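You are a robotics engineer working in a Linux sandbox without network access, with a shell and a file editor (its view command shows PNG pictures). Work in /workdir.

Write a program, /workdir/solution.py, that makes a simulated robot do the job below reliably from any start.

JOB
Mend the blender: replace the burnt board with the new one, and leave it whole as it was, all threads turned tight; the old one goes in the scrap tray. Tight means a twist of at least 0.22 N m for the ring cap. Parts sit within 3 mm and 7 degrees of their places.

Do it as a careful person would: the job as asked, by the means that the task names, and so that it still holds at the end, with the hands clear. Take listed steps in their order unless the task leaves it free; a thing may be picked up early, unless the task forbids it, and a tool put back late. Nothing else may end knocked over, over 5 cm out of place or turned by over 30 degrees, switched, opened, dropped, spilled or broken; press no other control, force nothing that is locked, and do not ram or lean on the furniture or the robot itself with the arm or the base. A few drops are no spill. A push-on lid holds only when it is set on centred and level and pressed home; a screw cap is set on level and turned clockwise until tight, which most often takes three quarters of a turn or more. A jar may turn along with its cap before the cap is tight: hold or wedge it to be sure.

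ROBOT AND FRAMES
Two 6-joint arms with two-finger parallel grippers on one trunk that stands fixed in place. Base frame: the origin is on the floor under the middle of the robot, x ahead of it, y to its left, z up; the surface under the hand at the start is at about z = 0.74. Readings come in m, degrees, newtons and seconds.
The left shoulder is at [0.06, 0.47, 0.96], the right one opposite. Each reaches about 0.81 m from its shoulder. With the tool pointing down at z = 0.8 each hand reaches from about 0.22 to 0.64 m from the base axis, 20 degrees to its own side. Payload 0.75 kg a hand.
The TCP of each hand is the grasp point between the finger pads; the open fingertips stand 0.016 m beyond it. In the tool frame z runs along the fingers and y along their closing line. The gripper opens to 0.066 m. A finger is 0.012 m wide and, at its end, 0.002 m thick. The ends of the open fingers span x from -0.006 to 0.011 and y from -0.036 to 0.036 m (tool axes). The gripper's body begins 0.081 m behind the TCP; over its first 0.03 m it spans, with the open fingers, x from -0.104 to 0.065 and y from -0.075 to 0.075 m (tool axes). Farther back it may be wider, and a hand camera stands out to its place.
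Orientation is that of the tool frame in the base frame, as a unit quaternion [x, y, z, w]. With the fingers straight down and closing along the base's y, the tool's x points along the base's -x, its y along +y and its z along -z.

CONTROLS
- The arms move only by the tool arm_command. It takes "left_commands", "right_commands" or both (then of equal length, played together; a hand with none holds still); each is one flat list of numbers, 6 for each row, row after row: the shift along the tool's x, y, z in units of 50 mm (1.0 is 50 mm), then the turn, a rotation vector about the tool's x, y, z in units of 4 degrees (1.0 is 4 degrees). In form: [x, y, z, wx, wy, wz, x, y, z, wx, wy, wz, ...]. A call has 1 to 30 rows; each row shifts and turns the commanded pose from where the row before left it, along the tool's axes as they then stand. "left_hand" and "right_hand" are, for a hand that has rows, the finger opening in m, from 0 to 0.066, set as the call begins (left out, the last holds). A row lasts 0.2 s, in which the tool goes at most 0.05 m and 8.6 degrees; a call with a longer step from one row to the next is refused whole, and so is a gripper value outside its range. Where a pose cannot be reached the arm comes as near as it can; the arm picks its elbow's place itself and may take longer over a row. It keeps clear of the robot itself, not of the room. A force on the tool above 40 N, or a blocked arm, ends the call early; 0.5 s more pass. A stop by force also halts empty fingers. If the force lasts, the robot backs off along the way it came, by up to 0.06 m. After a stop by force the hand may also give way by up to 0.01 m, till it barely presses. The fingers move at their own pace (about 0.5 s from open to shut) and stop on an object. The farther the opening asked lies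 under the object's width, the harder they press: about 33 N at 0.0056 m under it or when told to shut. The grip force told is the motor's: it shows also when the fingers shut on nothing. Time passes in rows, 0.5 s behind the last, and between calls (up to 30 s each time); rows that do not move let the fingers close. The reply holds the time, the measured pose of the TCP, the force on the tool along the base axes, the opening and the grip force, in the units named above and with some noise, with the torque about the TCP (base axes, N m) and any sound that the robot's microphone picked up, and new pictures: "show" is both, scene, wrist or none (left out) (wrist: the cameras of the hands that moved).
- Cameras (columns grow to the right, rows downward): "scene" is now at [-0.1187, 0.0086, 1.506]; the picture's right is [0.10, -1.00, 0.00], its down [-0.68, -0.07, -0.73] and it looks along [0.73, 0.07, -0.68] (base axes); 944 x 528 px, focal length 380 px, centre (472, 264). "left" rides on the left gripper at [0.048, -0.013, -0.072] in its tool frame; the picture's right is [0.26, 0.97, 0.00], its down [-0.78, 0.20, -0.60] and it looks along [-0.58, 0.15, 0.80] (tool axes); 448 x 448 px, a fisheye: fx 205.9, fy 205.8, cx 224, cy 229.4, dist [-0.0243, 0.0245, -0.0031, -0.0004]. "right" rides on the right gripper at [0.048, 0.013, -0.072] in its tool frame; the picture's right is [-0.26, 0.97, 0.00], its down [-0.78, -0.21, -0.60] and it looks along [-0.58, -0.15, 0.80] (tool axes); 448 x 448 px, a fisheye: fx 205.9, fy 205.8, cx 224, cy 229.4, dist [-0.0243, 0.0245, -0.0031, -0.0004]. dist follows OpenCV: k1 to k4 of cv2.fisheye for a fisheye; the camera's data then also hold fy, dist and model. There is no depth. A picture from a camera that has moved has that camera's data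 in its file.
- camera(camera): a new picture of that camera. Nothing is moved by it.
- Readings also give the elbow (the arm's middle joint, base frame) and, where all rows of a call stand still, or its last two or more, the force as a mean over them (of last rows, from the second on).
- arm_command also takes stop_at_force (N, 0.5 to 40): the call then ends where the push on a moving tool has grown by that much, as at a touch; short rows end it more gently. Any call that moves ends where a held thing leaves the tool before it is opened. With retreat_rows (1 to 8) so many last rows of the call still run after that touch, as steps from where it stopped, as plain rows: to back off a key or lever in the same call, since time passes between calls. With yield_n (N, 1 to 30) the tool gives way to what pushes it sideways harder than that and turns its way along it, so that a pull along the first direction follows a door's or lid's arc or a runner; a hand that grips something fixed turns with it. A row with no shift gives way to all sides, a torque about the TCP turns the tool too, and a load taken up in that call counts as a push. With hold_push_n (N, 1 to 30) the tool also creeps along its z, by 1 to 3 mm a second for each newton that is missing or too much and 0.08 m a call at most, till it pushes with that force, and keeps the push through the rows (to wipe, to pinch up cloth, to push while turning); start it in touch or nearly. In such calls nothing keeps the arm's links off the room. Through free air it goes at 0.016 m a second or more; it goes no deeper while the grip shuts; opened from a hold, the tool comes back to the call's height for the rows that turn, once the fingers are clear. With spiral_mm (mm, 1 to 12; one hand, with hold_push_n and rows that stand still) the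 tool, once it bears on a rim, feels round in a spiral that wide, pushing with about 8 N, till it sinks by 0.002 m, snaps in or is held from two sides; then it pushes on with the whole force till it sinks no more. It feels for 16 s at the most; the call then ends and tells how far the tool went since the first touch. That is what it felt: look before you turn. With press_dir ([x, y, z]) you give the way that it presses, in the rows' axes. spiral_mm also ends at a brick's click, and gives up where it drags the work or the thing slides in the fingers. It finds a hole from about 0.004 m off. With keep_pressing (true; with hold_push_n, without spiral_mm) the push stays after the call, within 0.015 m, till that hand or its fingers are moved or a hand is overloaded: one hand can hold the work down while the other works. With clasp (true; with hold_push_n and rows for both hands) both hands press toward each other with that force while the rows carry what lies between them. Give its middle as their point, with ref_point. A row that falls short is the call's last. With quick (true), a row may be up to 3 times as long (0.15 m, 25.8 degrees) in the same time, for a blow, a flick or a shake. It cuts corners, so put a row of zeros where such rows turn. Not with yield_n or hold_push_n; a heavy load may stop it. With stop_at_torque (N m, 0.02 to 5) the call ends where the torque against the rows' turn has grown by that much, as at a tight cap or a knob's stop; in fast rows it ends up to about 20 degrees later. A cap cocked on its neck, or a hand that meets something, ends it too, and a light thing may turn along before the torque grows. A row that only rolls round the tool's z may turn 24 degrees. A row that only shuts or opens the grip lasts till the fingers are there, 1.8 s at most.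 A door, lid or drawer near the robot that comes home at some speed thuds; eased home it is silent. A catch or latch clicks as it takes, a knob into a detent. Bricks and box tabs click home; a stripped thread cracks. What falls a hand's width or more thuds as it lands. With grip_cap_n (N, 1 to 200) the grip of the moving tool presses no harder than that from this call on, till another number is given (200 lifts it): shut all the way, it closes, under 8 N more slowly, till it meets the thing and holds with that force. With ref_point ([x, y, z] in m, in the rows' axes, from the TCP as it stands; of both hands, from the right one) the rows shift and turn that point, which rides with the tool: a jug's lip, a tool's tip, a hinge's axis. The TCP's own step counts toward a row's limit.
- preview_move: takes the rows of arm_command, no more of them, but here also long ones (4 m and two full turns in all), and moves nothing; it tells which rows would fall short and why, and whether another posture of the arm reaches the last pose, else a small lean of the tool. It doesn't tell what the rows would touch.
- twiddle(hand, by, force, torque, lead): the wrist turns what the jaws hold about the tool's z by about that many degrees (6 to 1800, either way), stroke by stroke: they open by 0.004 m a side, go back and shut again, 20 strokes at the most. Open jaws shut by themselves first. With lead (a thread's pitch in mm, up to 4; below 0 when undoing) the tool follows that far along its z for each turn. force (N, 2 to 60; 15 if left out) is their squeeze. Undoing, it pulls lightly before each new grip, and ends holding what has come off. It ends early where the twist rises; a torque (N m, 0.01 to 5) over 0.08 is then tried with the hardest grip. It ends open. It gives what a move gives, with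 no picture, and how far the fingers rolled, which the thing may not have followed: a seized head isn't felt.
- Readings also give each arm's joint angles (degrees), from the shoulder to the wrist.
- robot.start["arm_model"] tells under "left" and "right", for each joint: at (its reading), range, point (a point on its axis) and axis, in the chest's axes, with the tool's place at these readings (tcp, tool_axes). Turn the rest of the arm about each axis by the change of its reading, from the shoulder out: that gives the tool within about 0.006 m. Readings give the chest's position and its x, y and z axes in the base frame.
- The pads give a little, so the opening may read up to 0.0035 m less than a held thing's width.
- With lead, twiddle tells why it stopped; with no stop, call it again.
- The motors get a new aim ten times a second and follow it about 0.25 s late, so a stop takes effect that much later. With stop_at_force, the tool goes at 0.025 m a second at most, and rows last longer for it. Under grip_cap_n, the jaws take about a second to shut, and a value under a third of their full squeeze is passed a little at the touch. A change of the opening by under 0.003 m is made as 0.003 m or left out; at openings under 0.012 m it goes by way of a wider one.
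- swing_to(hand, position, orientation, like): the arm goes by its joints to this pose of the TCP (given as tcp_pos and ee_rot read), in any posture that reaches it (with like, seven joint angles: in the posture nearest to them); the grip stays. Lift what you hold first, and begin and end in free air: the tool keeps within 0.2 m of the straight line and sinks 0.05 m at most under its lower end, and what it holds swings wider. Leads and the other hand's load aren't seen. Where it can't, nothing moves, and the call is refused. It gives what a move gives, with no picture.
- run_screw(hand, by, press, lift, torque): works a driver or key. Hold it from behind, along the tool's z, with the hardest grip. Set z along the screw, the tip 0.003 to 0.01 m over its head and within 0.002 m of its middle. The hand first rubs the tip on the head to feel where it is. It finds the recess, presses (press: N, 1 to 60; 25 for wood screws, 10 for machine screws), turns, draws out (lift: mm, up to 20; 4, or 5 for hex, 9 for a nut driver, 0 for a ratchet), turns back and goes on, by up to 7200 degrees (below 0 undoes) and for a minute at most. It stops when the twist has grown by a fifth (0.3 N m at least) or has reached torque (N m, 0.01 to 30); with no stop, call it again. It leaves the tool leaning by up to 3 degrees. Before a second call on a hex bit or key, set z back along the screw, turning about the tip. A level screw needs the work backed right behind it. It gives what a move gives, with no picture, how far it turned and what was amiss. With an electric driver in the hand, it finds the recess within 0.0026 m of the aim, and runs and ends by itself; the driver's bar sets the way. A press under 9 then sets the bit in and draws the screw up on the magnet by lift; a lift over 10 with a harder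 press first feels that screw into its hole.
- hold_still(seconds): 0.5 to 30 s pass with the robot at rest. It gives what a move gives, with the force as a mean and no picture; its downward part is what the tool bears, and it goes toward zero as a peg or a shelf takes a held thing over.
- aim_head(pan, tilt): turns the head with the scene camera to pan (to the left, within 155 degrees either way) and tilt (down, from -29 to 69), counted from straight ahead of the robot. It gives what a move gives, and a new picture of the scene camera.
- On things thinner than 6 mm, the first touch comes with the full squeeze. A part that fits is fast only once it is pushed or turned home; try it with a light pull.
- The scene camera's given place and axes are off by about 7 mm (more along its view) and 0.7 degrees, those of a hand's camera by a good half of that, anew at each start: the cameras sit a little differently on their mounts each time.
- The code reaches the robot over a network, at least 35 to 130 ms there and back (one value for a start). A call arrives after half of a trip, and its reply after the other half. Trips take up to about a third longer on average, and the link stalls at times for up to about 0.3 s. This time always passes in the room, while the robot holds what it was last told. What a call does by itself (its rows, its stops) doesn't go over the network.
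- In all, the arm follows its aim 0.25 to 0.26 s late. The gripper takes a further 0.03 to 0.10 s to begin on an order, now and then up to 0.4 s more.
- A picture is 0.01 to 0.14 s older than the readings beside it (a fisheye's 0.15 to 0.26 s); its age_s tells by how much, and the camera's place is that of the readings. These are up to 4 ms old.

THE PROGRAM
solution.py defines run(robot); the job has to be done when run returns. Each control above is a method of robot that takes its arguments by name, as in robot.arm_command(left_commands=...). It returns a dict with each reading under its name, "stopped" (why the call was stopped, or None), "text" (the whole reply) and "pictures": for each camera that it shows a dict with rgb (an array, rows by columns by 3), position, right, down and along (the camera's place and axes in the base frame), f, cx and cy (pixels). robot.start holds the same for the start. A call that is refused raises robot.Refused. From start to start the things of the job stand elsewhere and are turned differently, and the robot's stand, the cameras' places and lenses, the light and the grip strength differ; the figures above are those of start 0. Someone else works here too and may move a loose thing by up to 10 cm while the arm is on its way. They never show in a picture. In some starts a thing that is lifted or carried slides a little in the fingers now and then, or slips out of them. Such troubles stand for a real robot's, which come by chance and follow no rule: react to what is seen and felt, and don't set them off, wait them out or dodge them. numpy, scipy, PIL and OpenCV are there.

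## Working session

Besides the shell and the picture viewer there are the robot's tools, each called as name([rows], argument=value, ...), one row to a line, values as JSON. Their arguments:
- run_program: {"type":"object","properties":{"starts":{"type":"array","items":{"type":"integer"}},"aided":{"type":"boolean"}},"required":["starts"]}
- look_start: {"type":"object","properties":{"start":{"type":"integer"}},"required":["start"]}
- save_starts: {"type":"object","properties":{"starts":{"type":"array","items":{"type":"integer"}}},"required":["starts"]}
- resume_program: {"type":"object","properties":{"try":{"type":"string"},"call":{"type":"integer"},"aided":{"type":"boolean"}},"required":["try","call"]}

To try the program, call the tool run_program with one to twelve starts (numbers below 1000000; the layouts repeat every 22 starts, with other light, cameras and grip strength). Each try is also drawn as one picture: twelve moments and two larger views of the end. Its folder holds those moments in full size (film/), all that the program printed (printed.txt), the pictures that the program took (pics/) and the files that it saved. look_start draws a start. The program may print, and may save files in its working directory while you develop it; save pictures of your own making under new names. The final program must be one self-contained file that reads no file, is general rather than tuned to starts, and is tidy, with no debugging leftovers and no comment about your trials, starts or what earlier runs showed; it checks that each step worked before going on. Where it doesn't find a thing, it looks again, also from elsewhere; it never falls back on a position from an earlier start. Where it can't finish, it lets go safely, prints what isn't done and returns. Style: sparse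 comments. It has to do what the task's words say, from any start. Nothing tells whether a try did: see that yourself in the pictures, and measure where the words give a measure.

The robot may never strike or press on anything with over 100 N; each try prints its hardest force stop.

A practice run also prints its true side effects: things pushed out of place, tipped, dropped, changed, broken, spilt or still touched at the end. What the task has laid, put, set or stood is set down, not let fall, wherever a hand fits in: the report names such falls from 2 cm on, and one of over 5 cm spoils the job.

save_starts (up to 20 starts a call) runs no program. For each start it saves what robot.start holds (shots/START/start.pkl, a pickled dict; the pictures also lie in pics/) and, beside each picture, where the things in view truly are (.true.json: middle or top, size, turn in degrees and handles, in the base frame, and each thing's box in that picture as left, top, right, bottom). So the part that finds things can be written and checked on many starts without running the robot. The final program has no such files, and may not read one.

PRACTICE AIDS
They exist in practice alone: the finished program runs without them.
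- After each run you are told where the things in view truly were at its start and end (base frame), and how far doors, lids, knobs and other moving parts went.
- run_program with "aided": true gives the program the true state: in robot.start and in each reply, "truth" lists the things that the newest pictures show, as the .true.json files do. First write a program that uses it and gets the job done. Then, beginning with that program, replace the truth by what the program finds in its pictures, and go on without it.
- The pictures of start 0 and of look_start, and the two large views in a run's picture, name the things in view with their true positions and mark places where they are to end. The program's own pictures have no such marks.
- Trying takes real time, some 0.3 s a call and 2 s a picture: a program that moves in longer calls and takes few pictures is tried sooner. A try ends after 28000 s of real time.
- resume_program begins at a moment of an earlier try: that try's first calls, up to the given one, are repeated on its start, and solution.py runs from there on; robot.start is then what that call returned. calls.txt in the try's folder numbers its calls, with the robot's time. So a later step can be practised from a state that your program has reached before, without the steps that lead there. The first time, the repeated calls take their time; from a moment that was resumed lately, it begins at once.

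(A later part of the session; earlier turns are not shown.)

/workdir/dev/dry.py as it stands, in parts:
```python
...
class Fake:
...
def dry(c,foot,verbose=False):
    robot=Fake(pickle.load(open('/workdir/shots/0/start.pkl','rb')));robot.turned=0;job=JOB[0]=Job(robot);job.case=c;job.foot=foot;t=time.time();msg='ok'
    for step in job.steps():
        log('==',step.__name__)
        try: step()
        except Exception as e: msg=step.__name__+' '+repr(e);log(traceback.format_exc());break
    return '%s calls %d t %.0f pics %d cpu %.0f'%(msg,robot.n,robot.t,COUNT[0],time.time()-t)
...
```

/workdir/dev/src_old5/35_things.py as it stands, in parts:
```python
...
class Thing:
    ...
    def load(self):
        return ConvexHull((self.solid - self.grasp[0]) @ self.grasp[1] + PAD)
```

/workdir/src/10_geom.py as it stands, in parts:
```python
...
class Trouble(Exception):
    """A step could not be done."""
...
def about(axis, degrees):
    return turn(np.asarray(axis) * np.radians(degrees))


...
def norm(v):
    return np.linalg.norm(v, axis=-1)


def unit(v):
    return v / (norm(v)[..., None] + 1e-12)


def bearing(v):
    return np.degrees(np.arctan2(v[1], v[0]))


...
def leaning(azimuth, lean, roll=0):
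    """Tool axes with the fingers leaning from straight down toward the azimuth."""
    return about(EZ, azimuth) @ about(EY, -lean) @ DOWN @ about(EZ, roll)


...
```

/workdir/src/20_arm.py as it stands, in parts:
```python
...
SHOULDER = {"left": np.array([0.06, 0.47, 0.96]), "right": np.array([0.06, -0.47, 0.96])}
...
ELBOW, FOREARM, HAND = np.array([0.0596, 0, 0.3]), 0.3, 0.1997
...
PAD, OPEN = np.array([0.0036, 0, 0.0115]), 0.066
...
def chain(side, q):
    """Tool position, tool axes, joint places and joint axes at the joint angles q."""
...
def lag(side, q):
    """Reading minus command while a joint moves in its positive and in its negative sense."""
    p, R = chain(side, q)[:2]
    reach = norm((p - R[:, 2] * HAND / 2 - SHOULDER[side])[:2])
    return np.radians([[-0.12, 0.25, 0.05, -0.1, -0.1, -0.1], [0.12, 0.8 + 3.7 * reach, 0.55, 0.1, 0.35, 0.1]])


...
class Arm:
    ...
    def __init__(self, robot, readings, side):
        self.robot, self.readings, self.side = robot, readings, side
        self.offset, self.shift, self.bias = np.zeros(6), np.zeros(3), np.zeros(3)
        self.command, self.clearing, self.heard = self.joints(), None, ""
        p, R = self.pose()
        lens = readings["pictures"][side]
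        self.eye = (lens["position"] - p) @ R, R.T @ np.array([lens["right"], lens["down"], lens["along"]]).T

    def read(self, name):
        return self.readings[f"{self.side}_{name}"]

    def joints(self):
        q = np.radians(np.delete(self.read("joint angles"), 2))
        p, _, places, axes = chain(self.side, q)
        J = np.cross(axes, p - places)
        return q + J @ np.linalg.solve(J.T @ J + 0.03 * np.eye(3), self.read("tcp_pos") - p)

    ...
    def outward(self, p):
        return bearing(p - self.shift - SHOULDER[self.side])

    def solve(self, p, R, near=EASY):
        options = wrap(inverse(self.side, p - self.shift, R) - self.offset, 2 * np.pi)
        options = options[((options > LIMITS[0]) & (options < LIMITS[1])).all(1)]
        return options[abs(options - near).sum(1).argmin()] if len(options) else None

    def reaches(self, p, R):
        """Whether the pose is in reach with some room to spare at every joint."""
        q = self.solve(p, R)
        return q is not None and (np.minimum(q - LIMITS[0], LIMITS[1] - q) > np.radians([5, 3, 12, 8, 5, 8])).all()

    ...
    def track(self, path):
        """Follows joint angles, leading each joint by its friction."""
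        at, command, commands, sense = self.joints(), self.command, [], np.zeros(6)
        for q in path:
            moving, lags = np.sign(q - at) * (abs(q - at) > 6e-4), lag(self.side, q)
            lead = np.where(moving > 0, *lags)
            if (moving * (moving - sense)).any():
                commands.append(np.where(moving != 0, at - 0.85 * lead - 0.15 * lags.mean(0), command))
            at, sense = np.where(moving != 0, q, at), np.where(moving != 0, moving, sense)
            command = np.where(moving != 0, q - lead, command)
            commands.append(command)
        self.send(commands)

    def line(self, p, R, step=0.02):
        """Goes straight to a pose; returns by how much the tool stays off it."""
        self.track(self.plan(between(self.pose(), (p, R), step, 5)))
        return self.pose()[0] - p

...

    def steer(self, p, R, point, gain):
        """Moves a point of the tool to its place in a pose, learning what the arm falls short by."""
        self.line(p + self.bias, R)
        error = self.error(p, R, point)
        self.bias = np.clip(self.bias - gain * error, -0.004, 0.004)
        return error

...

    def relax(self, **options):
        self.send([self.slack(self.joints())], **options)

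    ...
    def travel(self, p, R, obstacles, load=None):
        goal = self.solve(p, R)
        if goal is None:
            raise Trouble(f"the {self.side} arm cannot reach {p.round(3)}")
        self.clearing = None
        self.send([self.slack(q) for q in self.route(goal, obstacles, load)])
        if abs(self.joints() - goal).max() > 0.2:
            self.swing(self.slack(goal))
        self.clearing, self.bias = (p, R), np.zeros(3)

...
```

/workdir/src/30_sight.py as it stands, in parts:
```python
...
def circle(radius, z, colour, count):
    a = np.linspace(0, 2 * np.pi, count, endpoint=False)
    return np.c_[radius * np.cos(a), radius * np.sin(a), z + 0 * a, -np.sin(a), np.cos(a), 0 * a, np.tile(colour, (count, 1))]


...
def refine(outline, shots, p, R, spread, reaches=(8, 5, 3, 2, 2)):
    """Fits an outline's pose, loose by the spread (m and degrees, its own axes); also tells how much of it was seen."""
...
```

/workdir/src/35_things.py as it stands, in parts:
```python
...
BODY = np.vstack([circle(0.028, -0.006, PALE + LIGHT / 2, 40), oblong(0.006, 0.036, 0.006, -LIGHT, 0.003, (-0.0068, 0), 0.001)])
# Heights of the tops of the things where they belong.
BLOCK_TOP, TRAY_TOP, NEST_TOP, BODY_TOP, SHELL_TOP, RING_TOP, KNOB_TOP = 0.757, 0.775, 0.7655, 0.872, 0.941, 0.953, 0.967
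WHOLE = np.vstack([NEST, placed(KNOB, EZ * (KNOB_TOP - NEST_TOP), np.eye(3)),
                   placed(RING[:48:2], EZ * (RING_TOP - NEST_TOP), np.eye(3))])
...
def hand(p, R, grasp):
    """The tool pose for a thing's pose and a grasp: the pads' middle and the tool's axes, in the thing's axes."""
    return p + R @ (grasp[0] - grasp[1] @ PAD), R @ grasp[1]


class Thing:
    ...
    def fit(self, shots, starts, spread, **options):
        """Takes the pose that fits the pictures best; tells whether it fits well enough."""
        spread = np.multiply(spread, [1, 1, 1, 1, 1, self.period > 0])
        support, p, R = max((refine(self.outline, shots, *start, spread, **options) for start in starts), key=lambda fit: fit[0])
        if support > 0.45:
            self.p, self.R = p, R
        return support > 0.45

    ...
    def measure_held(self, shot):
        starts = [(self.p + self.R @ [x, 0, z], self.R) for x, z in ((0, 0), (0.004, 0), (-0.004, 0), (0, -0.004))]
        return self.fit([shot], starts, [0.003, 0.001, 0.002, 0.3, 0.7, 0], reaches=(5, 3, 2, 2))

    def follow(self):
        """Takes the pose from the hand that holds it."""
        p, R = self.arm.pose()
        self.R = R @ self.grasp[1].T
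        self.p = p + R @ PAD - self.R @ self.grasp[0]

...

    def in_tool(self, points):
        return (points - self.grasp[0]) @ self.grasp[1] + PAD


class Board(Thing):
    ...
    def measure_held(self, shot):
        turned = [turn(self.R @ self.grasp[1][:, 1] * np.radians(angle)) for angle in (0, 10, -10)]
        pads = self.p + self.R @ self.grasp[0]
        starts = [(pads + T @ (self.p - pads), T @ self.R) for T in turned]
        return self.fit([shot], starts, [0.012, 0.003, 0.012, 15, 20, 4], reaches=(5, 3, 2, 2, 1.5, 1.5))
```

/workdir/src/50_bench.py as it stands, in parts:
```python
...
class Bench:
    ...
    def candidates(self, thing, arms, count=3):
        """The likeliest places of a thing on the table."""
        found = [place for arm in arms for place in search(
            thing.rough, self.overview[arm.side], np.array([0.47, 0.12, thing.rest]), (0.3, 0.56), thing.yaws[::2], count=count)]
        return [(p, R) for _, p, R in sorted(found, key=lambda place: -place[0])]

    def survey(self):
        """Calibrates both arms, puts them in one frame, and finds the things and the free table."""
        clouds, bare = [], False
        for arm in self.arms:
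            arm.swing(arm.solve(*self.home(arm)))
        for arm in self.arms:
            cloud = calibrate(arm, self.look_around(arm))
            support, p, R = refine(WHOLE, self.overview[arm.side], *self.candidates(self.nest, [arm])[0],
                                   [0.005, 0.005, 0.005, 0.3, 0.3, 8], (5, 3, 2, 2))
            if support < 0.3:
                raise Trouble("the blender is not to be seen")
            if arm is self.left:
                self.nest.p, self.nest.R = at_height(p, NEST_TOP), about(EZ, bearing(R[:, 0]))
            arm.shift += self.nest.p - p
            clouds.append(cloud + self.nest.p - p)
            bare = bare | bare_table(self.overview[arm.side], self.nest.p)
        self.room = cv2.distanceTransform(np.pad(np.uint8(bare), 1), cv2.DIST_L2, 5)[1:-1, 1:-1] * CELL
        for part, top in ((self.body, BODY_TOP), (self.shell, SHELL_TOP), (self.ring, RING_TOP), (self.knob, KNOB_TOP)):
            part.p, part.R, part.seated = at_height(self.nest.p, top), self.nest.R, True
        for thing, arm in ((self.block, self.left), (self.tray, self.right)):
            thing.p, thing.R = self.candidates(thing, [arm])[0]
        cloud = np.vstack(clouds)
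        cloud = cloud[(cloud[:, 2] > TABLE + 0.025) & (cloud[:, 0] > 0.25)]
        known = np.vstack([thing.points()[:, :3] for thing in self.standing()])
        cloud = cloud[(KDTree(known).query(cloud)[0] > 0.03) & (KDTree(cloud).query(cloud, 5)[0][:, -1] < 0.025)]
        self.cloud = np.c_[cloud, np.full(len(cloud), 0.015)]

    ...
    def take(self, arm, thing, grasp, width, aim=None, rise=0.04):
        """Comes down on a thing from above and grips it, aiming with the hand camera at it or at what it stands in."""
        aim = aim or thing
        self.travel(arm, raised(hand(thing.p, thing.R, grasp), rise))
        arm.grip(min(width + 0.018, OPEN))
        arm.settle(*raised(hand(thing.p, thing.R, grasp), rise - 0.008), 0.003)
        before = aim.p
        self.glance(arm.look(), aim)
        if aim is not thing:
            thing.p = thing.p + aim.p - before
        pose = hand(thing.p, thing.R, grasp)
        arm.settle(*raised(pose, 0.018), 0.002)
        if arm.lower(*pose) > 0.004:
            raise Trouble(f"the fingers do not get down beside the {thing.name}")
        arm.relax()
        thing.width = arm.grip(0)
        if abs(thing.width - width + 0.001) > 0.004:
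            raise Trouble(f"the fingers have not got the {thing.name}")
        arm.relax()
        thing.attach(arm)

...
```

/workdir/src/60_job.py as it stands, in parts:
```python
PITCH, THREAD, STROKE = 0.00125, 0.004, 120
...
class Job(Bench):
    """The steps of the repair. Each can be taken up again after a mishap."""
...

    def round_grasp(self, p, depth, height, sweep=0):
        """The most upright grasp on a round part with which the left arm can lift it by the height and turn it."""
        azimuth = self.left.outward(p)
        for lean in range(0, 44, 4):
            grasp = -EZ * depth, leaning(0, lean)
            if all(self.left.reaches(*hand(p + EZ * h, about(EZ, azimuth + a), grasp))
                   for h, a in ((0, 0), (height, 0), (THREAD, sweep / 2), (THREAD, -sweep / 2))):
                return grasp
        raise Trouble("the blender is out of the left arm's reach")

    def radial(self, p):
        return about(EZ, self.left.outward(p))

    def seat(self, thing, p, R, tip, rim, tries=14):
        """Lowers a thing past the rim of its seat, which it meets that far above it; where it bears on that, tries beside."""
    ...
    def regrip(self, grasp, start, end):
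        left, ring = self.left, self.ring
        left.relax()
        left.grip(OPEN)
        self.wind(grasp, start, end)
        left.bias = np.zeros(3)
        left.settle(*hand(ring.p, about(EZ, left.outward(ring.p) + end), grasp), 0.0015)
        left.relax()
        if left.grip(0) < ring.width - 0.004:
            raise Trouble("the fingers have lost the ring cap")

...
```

```bash
cd /workdir && cat dev/lg.sh dev/ov2.py dev/dry.py && ls runs | tail -8
```

```text
#!/bin/bash
# lg.sh run from [to]: log between checkpoints
awk -v a="CHECKPOINT $2" -v b="CHECKPOINT ${3:-zzz}" 'index($0,a){p=1} index($0,b){if(p){print;exit}} p' /workdir/runs/$1/log.txt | grep -v "^  File\|^    [~^ ]*[~^]$\|try: r=g" | cut -c1-${W:-190}
import sys;sys.path.insert(0,'/workdir/dev')
from core import *
# ov2.py run  n:thing[+thing] ...
BOARD=np.vstack([NEW_EDGES,CONTACTS]);BURNT=np.vstack([BURNT_EDGES,CONTACTS])
O={'new':('new board',BOARD),'block':('board block',BLOCK),'knob':('knob',KNOB),'ring':('ring cap',RING),'shell':('shell',SHELL),'body':('body',BODY),'burnt':('burnt board',BURNT),'tray':('scrap tray',TRAY),'nest':('blender',WHOLE)}
ims=[];px=int(os.environ.get('PX',450))
for a in sys.argv[2:]:
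    n,ts=a.split(':');s=loadshots('/workdir/runs/%s/p%03d_*.pkl'%(sys.argv[1],int(n)),cal=True)[0]
    if ts=='': ims.append(cv2.resize(s.lens['rgb'][...,::-1],(px,px),interpolation=cv2.INTER_CUBIC));continue
    out=[]
    for t in ts.split('+'):
        name,ol=O[t];p,R,g=s.things[name]
        if g is not None:
            tp,tR=s.arm.pose(s.q);R=tR@g[1].T;p=tp+tR@PAD-R@g[0]
        out.append(placed(ol if (s.camera()[0]-p)@R[:,2]>0 else ol*MIRRORED,p,R))
    ims.append(over(s,np.vstack(out),np.zeros(3),np.eye(3),px=px,text=a))
c=int(os.environ.get('C',4))
while len(ims)%c and len(ims)>c: ims.append(ims[0]*0)
cv2.imwrite('/tmp/a.png',np.vstack([np.hstack(ims[i:i+c]) for i in range(0,len(ims),c)]))
"""kinematic dry run of the planning with perfect vision"""
import sys; sys.path.insert(0,'/workdir/dev')
import core,json
from core import *
class Fake:
    Refused=RuntimeError
    def __init__(s,start):
        s.start=start;s.r=dict(start);s.q={h:np.radians(np.delete(start[h+'_joint angles'],2)) for h in('left','right')};s.t=0;s.n=0;s.cmd=dict(s.q)
    def out(s):
        for h,q in s.q.items(): s.r[h+'_joint angles']=np.insert(np.degrees(q),2,0);s.r[h+'_tcp_pos']=chain(h,q)[0]
        s.n+=1;s.r.update(left_wrist_force=[0,0,0],stopped=None,text='heard: snap',t=s.t);return dict(s.r)
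def send(self,commands,still=2,**o):
    stops=[self.command,*commands];rows=[r for a,b in zip(stops,stops[1:]) for r in self.rows(a,b)]
    self.command=stops[-1];f=self.robot;f.q[self.side]=stops[-1];f.t+=.2*(len(rows)+still)+.6;self.readings.update(f.out());self.heard+='snap'
def swing(self,q): send(self,[q])
core.lag=lambda s,q:np.zeros((2,6));Arm.send=send;Arm.swing=swing
def grip(self,w,force=200):
    if w==0:
        j=JOB[0];pad=self.pose()[0]+self.pose()[1]@PAD
        f=sys._getframe(1)
        while f.f_code.co_name=='wrapper': f=f.f_back
        w=f.f_locals.get('width',.056 if self.side=='right' else .052)-.001
    self.robot.r[self.side+'_grip_width']=self.readings[self.side+'_grip_width']=w;return w
Arm.grip=grip
def look(self): COUNT[0]+=1;return None
Arm.look=look
def survey(self):
    for arm in self.arms: arm.swing(arm.solve(*self.home(arm)))
    for arm in self.arms: self.look_around(arm)
    B,K,N,ky,ny=self.case;self.nest.p=at_height(B,NEST_TOP)
    for part, top in ((self.body, BODY_TOP), (self.shell, SHELL_TOP), (self.ring, RING_TOP), (self.knob, KNOB_TOP)): part.p,part.R,part.seated=at_height(B,top),np.eye(3),True
    self.block.p,self.block.R=at_height(K,BLOCK_TOP),about(EZ,ky);self.tray.p=at_height(B+[.04,-.3,0],TRAY_TOP);self.board.p,self.board.R=lying(N,ny,True)
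    if N[2]>.748: self.board.p,self.board.R=at_height(N,.754),about(EZ,ny)@about(EY,-11)
    self.cloud=np.array([[self.foot+.5*(z-.74),B[1]+y,z,.015] for y in np.arange(-.4,.03,.03) for z in np.arange(.77,1,.03)])
    bare=(CELLS[...,0]>B[0]-.22)&(CELLS[...,1]<B[1]+.58)&~((CELLS[...,0]>self.foot)&(CELLS[...,1]<B[1]+.03))
    self.room = cv2.distanceTransform(np.pad(np.uint8(bare), 1), cv2.DIST_L2, 5)[1:-1, 1:-1] * CELL
Job.survey=survey
def inspect(self,arm,thing,*a,**k):
    v=self.vantages(arm,thing)
    for pose in v: self.travel(arm,pose);arm.grip(OPEN);arm.look()
    if not v: raise RuntimeError('no vantage '+thing.name+arm.side)
    return True
Job.inspect=inspect;Job.glance=lambda *a,**k:None
def check(self,thing,shot=None): thing.arm.look();thing.follow()
Job.check_hold=check
def lower(self,p,R,to=0,*a,**k):
    self.line(p+EZ*to,R);self.line(p+EZ*max(to,0),R);return max(to,0)
Arm.lower=lower
_wind=Job.wind
def wind(self,grasp,a,b,**k):
    _wind(self,grasp,a,b,**k);self.left.robot.turned+=(a-b)*(self.left.read('grip_width')<.06)
    self.left.robot.r['left_wrist_torque']=self.left.readings['left_wrist_torque']=np.array([0,0,.5*(self.left.robot.turned>0)])
Job.wind=wind
def case(n):
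    T={t['name']:t for t in json.load(open(f'/workdir/shots/{n}/pics/000_scene.true.json'))['things'] if 'centre' in t}
    for c in('left','right'): T.update({t['name']:t for t in json.load(open(f'/workdir/shots/{n}/pics/000_{c}.true.json'))['things'] if 'centre' in t})
    B=np.array(T['top knob']['centre']);b=T.get('new board') or dict(centre={7:[.534,.157,.744]}[n],yaw=0)
    return B,(np.array([.681,.345,0]) if n==4 else B+[.06,.2,0]),np.array(b['centre']),-12.5*(n==4),(b['yaw']+90)
def dry(c,foot,verbose=False):
    robot=Fake(pickle.load(open('/workdir/shots/0/start.pkl','rb')));robot.turned=0;job=JOB[0]=Job(robot);job.case=c;job.foot=foot;t=time.time();msg='ok'
    for step in job.steps():
        log('==',step.__name__)
        try: step()
        except Exception as e: msg=step.__name__+' '+repr(e);log(traceback.format_exc());break
    return '%s calls %d t %.0f pics %d cpu %.0f'%(msg,robot.n,robot.t,COUNT[0],time.time()-t)
if __name__=='__main__':
    LOG[0]=open('/tmp/dry.txt','w');instrument()
    for n in map(int,sys.argv[1:]):
        c=case(n);COUNT[0]=0;log('######',n);print(n,c[0][:2],c[2][:2],c[4],dry(c,max(c[0][0]+.13,c[2][0]+.06 if c[2][1]<c[0][1]+.06 else 0)),flush=True)
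042_start0
042_start4
043_start0
043_start12
043_start17
043_start4
043_start6
043_start9
```

```bash
cd /workdir && cat dev/t_lag2.py; ls runs/041_start6 | head -120 | tr '\n' ' '
```

```text
import sys;sys.path.insert(0,'/workdir/dev')
from core import *
np.set_printoptions(precision=2,formatter={'float':lambda x:'%5.2f'%x})
def lag2(side,q):
    p,_,places,_=chain(side,q);upper,fore,hand=np.diff(np.vstack([places[[0,2,4]],p]),axis=0)@unit((places[4]-places[0])*FLAT)
    return np.radians([[-0.11,1.35*upper+0.4*hand,-0.04,-0.05,0.9*hand-0.16,-0.1],[0.14,0.55+5.35*upper+3.5*fore+hand,0.65+0.4*hand,0.05,0.3+0.65*hand,0.1]])
D=[]
for f in sorted(glob.glob('runs/043_*/ident.pkl')):
  for d in pickle.load(open(f,'rb')):
    p,R,pl,ax=chain(d['side'],d['q']);u=unit((pl[4]-pl[0])*FLAT);B=np.array([u,np.cross(EZ,u),EZ])
    s=d['t']>d['q0'];L=d['q']-d['cmd']
    D.append((f+d['side'],L-np.where(s,*lag(d['side'],d['t'])),L-np.where(s,*lag2(d['side'],d['t'])),np.cross(ax,p+R@PAD-pl)@B.T,np.degrees(d['q'][2]),d['k']))
q3=np.array([d[4] for d in D]);K=np.array([d[5] for d in D])
for m in(1,2):
  for g in (0,.1,.2,.3,.5):
    E=[];key=None
    for d in D:
        if d[0]!=key: key=d[0];trim=np.zeros(6)
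        e=d[m]-trim;trim+=g*e;E.append(e@d[3]*1e3)
    E=np.array(E);print(m,g,*[np.sqrt((E[(q3>a)&(q3<b)&(K>1)]**2).mean(0)) for a,b in((0,60),(60,85),(85,180))])
calls.txt ck_hold_body.pkl ck_release_body.pkl ck_remove_burnt.pkl ck_remove_knob.pkl ck_remove_ring.pkl ck_remove_shell.pkl ck_scrap_burnt.pkl ck_stand_board.pkl ck_survey.pkl film film.png log.txt p000_left_lookaround.pkl p001_left_lookaround.pkl p002_left_lookaround.pkl p003_left_lookaround.pkl p004_left_lookaround.pkl p005_left_lookaround.pkl p006_left_lookaround.pkl p007_left_lookaround.pkl p008_left_lookaround.pkl p009_left_lookaround.pkl p010_left_lookaround.pkl p011_left_lookaround.pkl p012_right_lookaround.pkl p013_right_lookaround.pkl p014_right_lookaround.pkl p015_right_lookaround.pkl p016_right_lookaround.pkl p017_right_lookaround.pkl p018_right_lookaround.pkl p019_right_lookaround.pkl p020_right_lookaround.pkl p021_right_lookaround.pkl p022_right_lookaround.pkl p023_right_lookaround.pkl p024_left_inspect-board.pkl p025_left_inspect-board.pkl p026_left_inspect-new.pkl p027_left_inspect-new.pkl p028_left_take-new.pkl p029_left_checkhold-new.pkl p030_left_inspect-board.pkl p031_left_inspect-board.pkl p032_left_inspect-new.pkl p033_left_inspect-new.pkl p034_left_take-new.pkl p035_left_checkhold-new.pkl p036_left_checkhold-new.pkl p037_left_inspect-knob.pkl p038_left_inspect-knob.pkl p039_left_take-knob.pkl p040_left_checkhold-knob.pkl p041_left_checkhold-knob.pkl p042_left_take-ring.pkl p043_left_checkhold-ring.pkl p044_left_checkhold-ring.pkl p045_left_take-shell.pkl p046_left_checkhold-shell.pkl p047_left_checkhold-shell.pkl p048_left_inspect-body.pkl p049_left_inspect-body.pkl p050_left_take-burnt.pkl p051_left_checkhold-burnt.pkl p052_right_inspect-scrap.pkl p053_right_inspect-scrap.pkl p054_right_inspect-burnt.pkl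 p055_right_inspect-burnt.pkl p056_right_take-burnt.pkl p057_left_develop.pkl pics printed.txt solution.py 
```

View /workdir/runs/041_start6/film.png

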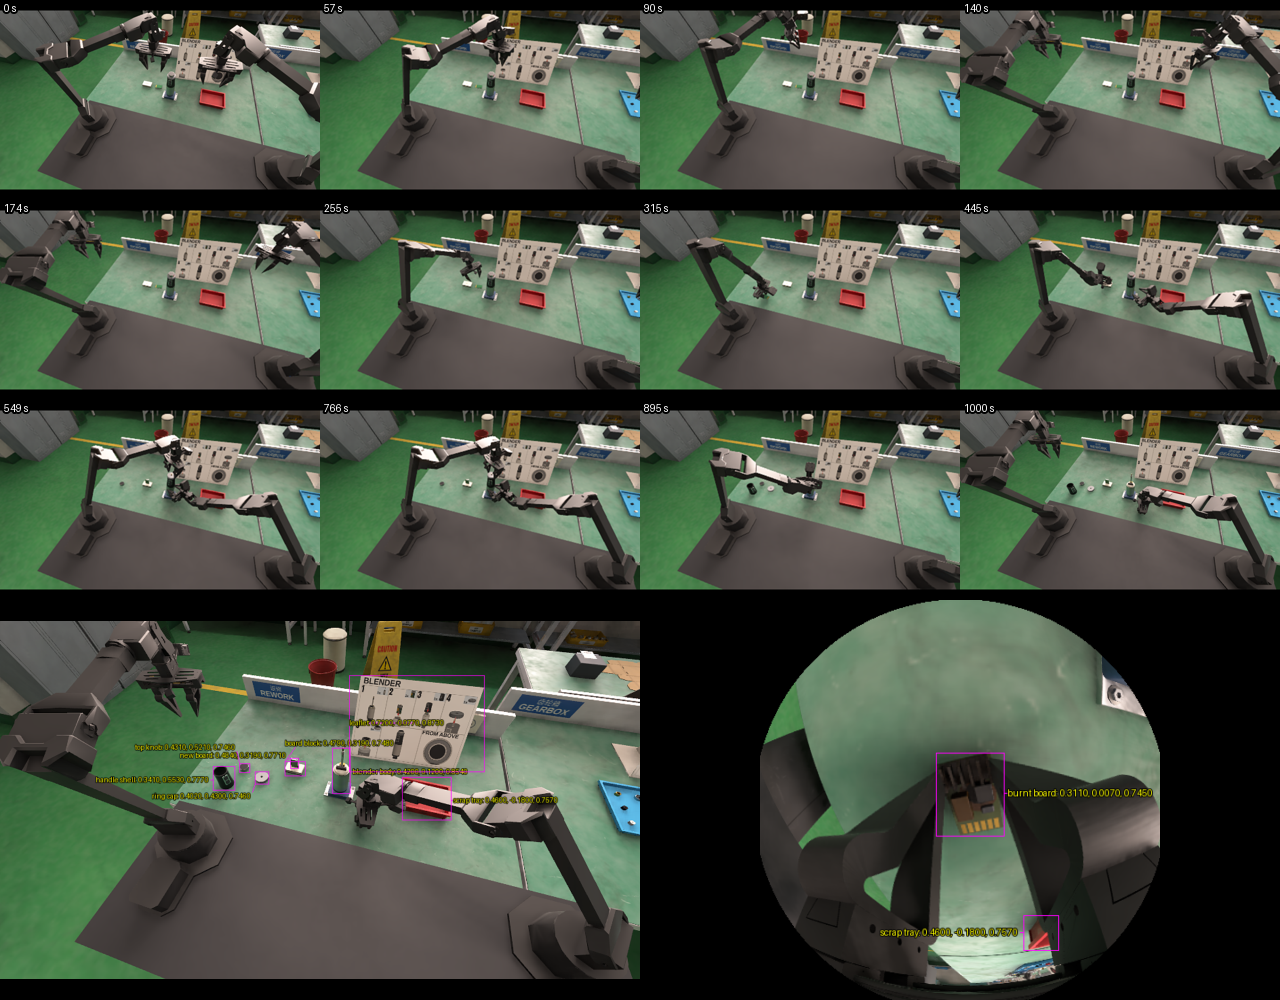

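```bash
cd /workdir && grep CHECKPOINT runs/041_start6/log.txt; dev/lg.sh 041_start6 hold_body remove_ring | head -80
```

```text
== CHECKPOINT survey call 0 t 0.0 real 0 cpu 0
== CHECKPOINT stand_board call 85 t 222.9 real 110 cpu 10
== CHECKPOINT hold_body call 179 t 432.5 real 203 cpu 15
== CHECKPOINT remove_knob call 191 t 457.3 real 213 cpu 15
== CHECKPOINT remove_ring call 228 t 533.2 real 282 cpu 15
== CHECKPOINT remove_shell call 340 t 797.7 real 545 cpu 16
== CHECKPOINT release_body call 368 t 848.8 real 585 cpu 17
== CHECKPOINT remove_burnt call 373 t 863.6 real 590 cpu 17
== CHECKPOINT scrap_burnt call 407 t 924.9 real 617 cpu 17
== CHECKPOINT hold_body call 179 t 432.5 real 203 cpu 15
travel -> r (383.1 58.4 845.5) err (-1.1 0.9 7.3) q [ 59.  44. 101.   0. -46.   1.]
grip -> r (0.066,) 0.0660 0.1N
line -> r (388.3 67.0 845.5) err (-0.6 -1.6 -2.8) F [-4.7, -6.5, 3.9] Tz 0.04
line -> r (388.6 67.8 847.0) err (-0.0 -1.7 0.7) F [0.1, -1.9, -6.1] Tz 0.04
line -> r (388.5 68.2 846.0) err (-1.8 -0.8 -2.0) F [-3.7, -6.0, 4.0] Tz -0.07
line -> r (389.3 68.0 846.8) err (-1.4 -0.5 -3.3) F [-4.5, -6.3, 4.6] Tz 0.05
line -> r (400.0 84.8 847.9) err (-1.9 -0.9 -3.3) F [-5.9, -8.4, 3.9] Tz -0.07
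line -> r (416.0 110.5 845.5) err (-0.8 -0.7 -2.8) F [-5.5, -8.0, 4.4] Tz -0.02
grip -> r (0,) 0.0555 29.1N
== CHECKPOINT remove_knob call 191 t 457.3 real 213 cpu 15
inspect knob (420.0 118.8 967.0)[yaw -0.3 z [ 0.  0. 90.]] TRUE [0.421, 0.119, 0.96] yaw -90.0 tilt 0 z [0.954, 0.967]
  travel -> l (423.5 140.0 1033.8) err (-0.2 1.4 5.6) q [37. 19. 70. 11. 81. 78.]
  grip -> l (0.066,) 0.0660 0.0N
  pic 37
  travel -> l (416.8 114.9 1037.0) err (-0.4 0.9 6.5) q [ 45.  31.  49.  -1. 100. -83.]
  pic 38
  search [('0.58', '(420.0 117.8 967.0)', 0)]
  refine 0.95 moved (0.1 -0.1 -0.5) [-0.  0. -0.]
inspect -> True knob (420.1 117.6 966.5)[yaw -0.3 z [-0. -0. 90.]] TRUE [0.421, 0.119, 0.96] yaw -89.0 tilt 0 z [0.954, 0.967]
take knob (420.1 117.6 966.5)[yaw -44.4 z [ 0.  0. 90.]] TRUE [0.421, 0.119, 0.96] yaw -89.0 tilt 0 z [0.954, 0.967]
  travel -> l (422.7 115.1 1014.0) err (0.3 -0.6 6.1) q [44. 32. 52. -0. 96.  1.]
  grip -> l (0.055999999999999994,) 0.0558 0.0N
  line -> l (422.7 115.1 1006.0) err (1.4 -1.2 -1.4) F [-0.6, -1.2, 2.9] Tz 0.04
  pic 39
  glance knob (420.1 117.6 966.5)[yaw -44.4 z [ 0.  0. 90.]] TRUE [0.421, 0.119, 0.96] yaw -89.0 tilt 0 z [0.954, 0.967]
    refine 0.88 moved (0.4 0.2 -0.2) [ 0.  0. -0.]
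  glance -> None knob (420.5 117.8 966.4)[yaw -44.4 z [-0.  0. 90.]] TRUE [0.421, 0.119, 0.96] yaw -89.0 tilt 0 z [0.954, 0.967]
  line -> l (422.4 115.9 992.5) err (1.3 -2.0 1.3) F [11.6, -11.9, 3.4] Tz -0.01
  lower (423.1 115.3 973.9)
    line -> l (422.1 116.6 990.5) err (1.6 -1.8 -0.6) F [11.5, -12.1, 4.0] Tz 0.04
    line -> l (421.8 116.9 987.2) err (1.2 -1.0 -0.5) F [11.5, -11.7, 2.2] Tz 0.03
    line -> l (421.9 116.6 983.8) err (1.0 -1.7 1.0) F [11.2, -9.9, 3.1] Tz 0.01
    line -> l (421.9 116.8 980.5) err (2.3 -1.2 1.1) F [7.9, -8.3, 0.3] Tz 0.01
    line -> l (421.3 116.7 977.2) err (1.6 -1.9 2.3) F [9.4, -8.5, 2.4] Tz -0.05
    line -> l (421.4 117.0 973.9) err (1.5 -1.1 2.0) F [10.8, -10.2, 2.4] Tz 0.00
  lower -> (2.0)
  grip -> l (0,) 0.0369 28.7N
take -> None knob (420.5 117.8 966.4)[yaw -44.4 z [-0.  0. 90.]] TRUE [0.421, 0.12, 0.96] yaw -89.0 tilt 0 z [0.954, 0.967]
pull_off knob grasp (-0.1 -0.1 -1.9)
  !! heard: pop
  line -> l (422.8 115.3 984.0) err (-0.2 -0.0 0.4) F [-1.1, 1.7, -4.4] Tz 0.01
  line -> l (422.8 115.3 992.0) err (0.2 -0.4 2.7) F [-2.8, 3.4, -3.9] Tz 0.00
  line -> l (422.8 115.3 1011.0) err (0.2 -0.9 -3.8) F [-10.0, 9.8, -5.1] Tz -0.03
  check_hold knob grasp (-0.1 -0.1 -1.9)
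    pic 40
    refine 0.84 moved (-0.2 0.4 0.4) [-0. -0. -0.]
    refine 0.84 moved (-2.9 3.1 0.2) [-0.  -0.1  0. ]
    refine 0.52 moved (0.2 -0.3 3.7) [-0.  -0.4 -0. ]
    refine 0.84 moved (0.2 0.1 3.6) [ 0.  -0.2  0. ]
  check_hold ->  knob (421.5 116.9 999.1)[yaw -44.3 z [-0.1  0.  89.9]] TRUE [0.422, 0.118, 0.992] yaw -89.0 tilt 0 z [0.986, 0.999] grasp (0.2 -0.3 -2.3)
pull_off -> True knob (421.5 116.9 999.1)[yaw -44.3 z [-0.1  0.  89.9]] TRUE [0.422, 0.118, 0.992] yaw -89.0 tilt 0 z [0.986, 0.999] grasp (0.2 -0.3 -2.3)
put knob grasp (0.2 -0.3 -2.3)
  travel -> l (433.8 520.2 807.2) err (-1.1 -2.7 -5.6) q [ -7.  22. 114.  -1.  44.   2.]
  check_hold knob grasp (0.2 -0.3 -2.3)
    pic 41
    refine 0.73 moved (-0.1 -0.0 0.2) [ 0.   0.1 -0. ]
    refine 0.22 moved (-1.5 -1.3 0.7) [-0.  -0.1 -0. ]
    refine 0.52 moved (1.2 0.1 2.7) [-0.  -0.3 -0. ]
    refine 0.80 moved (0.3 0.1 3.5) [ 0.  -0.1  0. ]
  check_hold ->  knob (429.0 516.4 791.3)[yaw 7.8 z [-0.3  0.2 89.7]] TRUE [0.428, 0.517, 0.785] yaw -37.0 tilt 1 z [0.778, 0.792] grasp (-0.0 -0.3 -1.7)
  line -> l (433.5 520.1 774.8) err (0.7 -0.3 1.2) F [1.8, 0.9, 3.3] Tz 0.02
  lower (433.5 520.1 762.8)
    line -> l (433.1 520.3 772.6) err (1.4 0.0 1.2) F [1.7, 0.4, 3.4] Tz -0.01
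    line -> l (432.5 520.2 769.2) err (0.1 0.2 -0.5) F [-0.2, -0.6, 3.0] Tz 0.03
    line -> l (433.0 520.1 765.8) err (0.7 0.2 -1.0) F [-7.9, -0.6, 2.5] Tz 0.06
    line -> l (432.9 520.0 762.4) err (2.3 0.1 0.6) F [-1.9, -0.8, 3.2] Tz 0.03
    line -> l (432.0 520.0 759.0) err (3.4 0.3 3.5) F [3.5, -0.7, 13.4] Tz 0.00
    line -> l (431.0 519.9 755.6) err (4.3 0.5 6.9) F [-1.1, -0.1, 17.7] Tz -0.03
  lower -> (-0.4)
  let_go knob grasp (-0.0 -0.3 -1.7)
    grip -> l (0.0529,) 0.0528 0.1N
    line -> l (435.4 520.5 797.6) err (-1.3 0.6 -0.2) F [-0.6, 0.0, -6.8] Tz -0.01
  let_go -> None knob (432.0 520.2 752.7)[yaw 8.0 z [ 1.4  0.1 88.6]] TRUE [0.431, 0.521, 0.746] yaw -37.0 tilt 0 z [0.74, 0.753]
put -> None knob (432.0 520.2 753.0)[yaw 7.7 z [ 0.  0. 90.]] TRUE [0.431, 0.521, 0.746] yaw -37.0 tilt 0 z [0.74, 0.753]
== CHECKPOINT remove_ring call 228 t 533.2 real 282 cpu 15
```

```bash
cd /workdir && cp -r src dev/src_old6 && python - <<'E'
import re
def sub(f,a,b,n=1):
    s=open(f).read(); assert s.count(a)>=1,(f,a); open(f,'w').write(s.replace(a,b) if n==0 else s.replace(a,b,n))
A='src/20_arm.py'
sub(A,'''    """Reading minus command while a joint moves in its positive and in its negative sense."""
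    p, R = chain(side, q)[:2]
    reach = norm((p - R[:, 2] * HAND / 2 - SHOULDER[side])[:2])
    return np.radians([[-0.12, 0.25, 0.05, -0.1, -0.1, -0.1], [0.12, 0.8 + 3.7 * reach, 0.55, 0.1, 0.35, 0.1]])
''','''    """Reading minus command while a joint moves in its positive and in its negative sense; it grows with the links' levers."""
    p, _, places, _ = chain(side, q)
    upper, fore, tool = np.diff(np.vstack([places[[0, 2, 4]], p]), axis=0) @ unit((places[4] - places[0]) * FLAT)
    return np.radians([[-0.11, 1.35 * upper + 0.4 * tool, -0.04, -0.05, 0.9 * tool - 0.16, -0.1],
                       [0.14, 0.55 + 5.35 * upper + 3.5 * fore + tool, 0.65 + 0.4 * tool, 0.05, 0.3 + 0.65 * tool, 0.1]])
''')
sub(A,"self.offset, self.shift, self.bias = np.zeros(6), np.zeros(3), np.zeros(3)","self.offset, self.shift, self.trim = np.zeros(6), np.zeros(3), np.zeros(6)")
sub(A,"lag(self.side, q)\n            lead","lag(self.side, q) + self.trim\n            lead")
s=open(A).read()
a=s.index("    def steer(");b=s.index("    def relax(")
s=s[:a]+'''    def bears(self):
        return self.read("wrist_force")[2] > 8

    def steer(self, p, R, point):
        """Goes to a pose, learning from what the joints fall short by; returns the error at a point of the tool."""
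        self.line(p, R)
        error, q = self.error(p, R, point), self.joints()
        if not self.bears() and norm(error) < 0.005:
            self.trim = np.clip(self.trim + 0.3 * (q - self.solve(p, R, q)), -0.008, 0.008)
        return error

    def settle(self, p, R, within=0.001, point=PAD):
        for _ in range(4):
            if norm(self.steer(p, R, point) * [1, 1, 0.6]) < within:
                break

    def lower(self, p, R, to=0.0, point=PAD, step=0.003):
        """Comes down in short steps to a height above a pose, or until the tool bears on something; returns its height."""
        height = self.error(p, R, point)[2]
        for level in np.linspace(height, to, int(abs(height - to) / step) + 2)[1:]:
            before, height = height, level + self.steer(p + EZ * level, R, point)[2]
            if height - level > 0.007 or (self.bears() and before - height < 0.6 * step):
                break
        return height

    def slack(self, q):
        """The command under which no joint creeps."""
        return q - lag(self.side, q).mean(0) - self.trim

'''+s[b:]
s=s.replace("self.clearing, self.bias = (p, R), np.zeros(3)","self.clearing = p, R")
open(A,'w').write(s)

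T='src/35_things.py'
sub(T,'''    def in_tool(self, points):''','''    def centre(self):
        """The fingers have pushed it to their middle."""
        closing = self.grasp[1][:, 1]
        self.grasp = self.grasp[0] - closing * (closing @ self.grasp[0]), self.grasp[1]

    def in_tool(self, points):''')
sub(T,'''        return self.fit([shot], starts, [0.012, 0.003, 0.012, 15, 20, 4], reaches=(5, 3, 2, 2, 1.5, 1.5))''',
'''        free = np.where(abs(self.grasp[1][:, 1]) > 0.7, 0.0008, 0.012)
        return self.fit([shot], starts, [*free, 15, 20, 4], reaches=(5, 3, 2, 2, 1.5, 1.5))''')
sub(T,'''# Heights of the tops''','''SEAM = circle(0.0285, 0, LIGHT, 60)[20:41]
# Heights of the tops''')
B='src/50_bench.py'
sub(B,'''        thing.follow()
        thing.measure_held(shot)''','''        thing.centre()
        thing.follow()
        thing.measure_held(shot)''')
sub(B,"if abs(thing.width - width + 0.001) > 0.004:","if not -0.007 < thing.width - width < 0.003:")
sub(B,'''            support, p, R = refine(WHOLE, self.overview[arm.side], *self.candidates(self.nest, [arm])[0],
                                   [0.005, 0.005, 0.005, 0.3, 0.3, 8], (5, 3, 2, 2))
''','''            p, R = self.candidates(self.nest, [arm])[0]
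            for _ in range(2):
                support, p, R = refine(WHOLE, self.overview[arm.side], p, about(EZ, bearing(R[:, 0])),
                                       [0.005, 0.005, 0.005, 0.3, 0.3, 8], (5, 3, 2, 2))
''')
J='src/60_job.py'
s=open(J).read()
a=s.index("    def round_grasp(");b=s.index("    def radial(")
s=s[:a]+'''    def round_grasp(self, p, depth, height, sweep=0):
        """A grasp with which the left arm can lift and turn a round part: upright, but leaning to keep the elbow bent."""
        azimuth, options = self.left.outward(p), []
        for lean in range(0, 44, 4):
            grasp = -EZ * depth, leaning(0, lean)
            poses = [hand(p + EZ * h, about(EZ, azimuth + a), grasp)
                     for h, a in ((0, 0), (height, 0), (THREAD, sweep / 2), (THREAD, -sweep / 2))]
            if all(self.left.reaches(*pose) for pose in poses):
                options.append((0.6 * lean - min(70, *[np.degrees(self.left.solve(*pose)[2]) for pose in poses]), lean))
        if not options:
            raise Trouble("the blender is out of the left arm's reach")
        return -EZ * depth, leaning(0, min(options)[1])

'''+s[b:]
s=s.replace("        left.bias = np.zeros(3)\n","")
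open(J,'w').write(s)
E
python - <<'E'
import sys;sys.path.insert(0,'/workdir/dev')
from core import *
import dry
robot=dry.Fake(pickle.load(open('/workdir/shots/0/start.pkl','rb')));job=Job(robot)
for xy in[(.42,.07),(.47,.12),(.47,.17),(.52,.17),(.42,.12),(.47,.07),(.42,.22),(.37,.12),(.52,.07)]:
    o=[]
    for z,d,h,sw in((KNOB_TOP,.004,.04,0),(RING_TOP,.0045,.04,120),(SHELL_TOP,.012,.115,0)):
        p=np.array([*xy,z]);g=job.round_grasp(p,d,h,sw);az=job.left.outward(p)
        o.append((round(np.degrees(np.arccos(-g[1][2,2]))),[round(np.degrees(job.left.solve(*hand(p+EZ*hh,about(EZ,az+a),g))[2])) for hh,a in((0,0),(h,0),(0,sw/2))]))
    print(xy,o)
E
ls runs/032_start0 | head -40 | tr '\n' ' '
```

```text
(0.42, 0.07) [(20, [76, 70, 76]), (28, [88, 83, 70]), (24, [85, 68, 85])]
(0.47, 0.12) [(20, [76, 70, 76]), (28, [87, 82, 70]), (28, [89, 73, 89])]
(0.47, 0.17) [(12, [76, 69, 76]), (12, [78, 72, 70]), (20, [89, 72, 89])]
(0.52, 0.17) [(24, [78, 72, 78]), (32, [89, 84, 69]), (28, [87, 70, 87])]
(0.42, 0.12) [(12, [78, 71, 78]), (8, [75, 68, 70]), (16, [87, 68, 87])]
(0.47, 0.07) [(28, [75, 69, 75]), (40, [91, 86, 65]), (36, [88, 73, 88])]
(0.42, 0.22) [(0, [83, 77, 83]), (0, [85, 79, 85]), (0, [87, 69, 87])]
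(0.37, 0.12) [(4, [79, 72, 79]), (0, [76, 70, 77]), (8, [88, 69, 88])]
(0.52, 0.07) [(36, [73, 68, 73]), (40, [80, 75, 48]), (40, [82, 66, 82])]
calls.txt ck_hold_body.pkl ck_release_body.pkl ck_remove_burnt.pkl ck_remove_knob.pkl ck_remove_ring.pkl ck_remove_shell.pkl ck_scrap_burnt.pkl ck_stand_board.pkl ck_survey.pkl film film.png log.txt p000_left_lookaround.pkl p001_left_lookaround.pkl p002_left_lookaround.pkl p003_left_lookaround.pkl p004_left_lookaround.pkl p005_left_lookaround.pkl p006_left_lookaround.pkl p007_left_lookaround.pkl p008_left_lookaround.pkl p009_left_lookaround.pkl p010_left_lookaround.pkl p011_left_lookaround.pkl p012_right_lookaround.pkl p013_right_lookaround.pkl p014_right_lookaround.pkl p015_right_lookaround.pkl p016_right_lookaround.pkl p017_right_lookaround.pkl p018_right_lookaround.pkl p019_right_lookaround.pkl p020_right_lookaround.pkl p021_right_lookaround.pkl p022_right_lookaround.pkl p023_right_lookaround.pkl p024_left_inspect-board.pkl p025_left_inspect-board.pkl p026_left_inspect-new.pkl 
```

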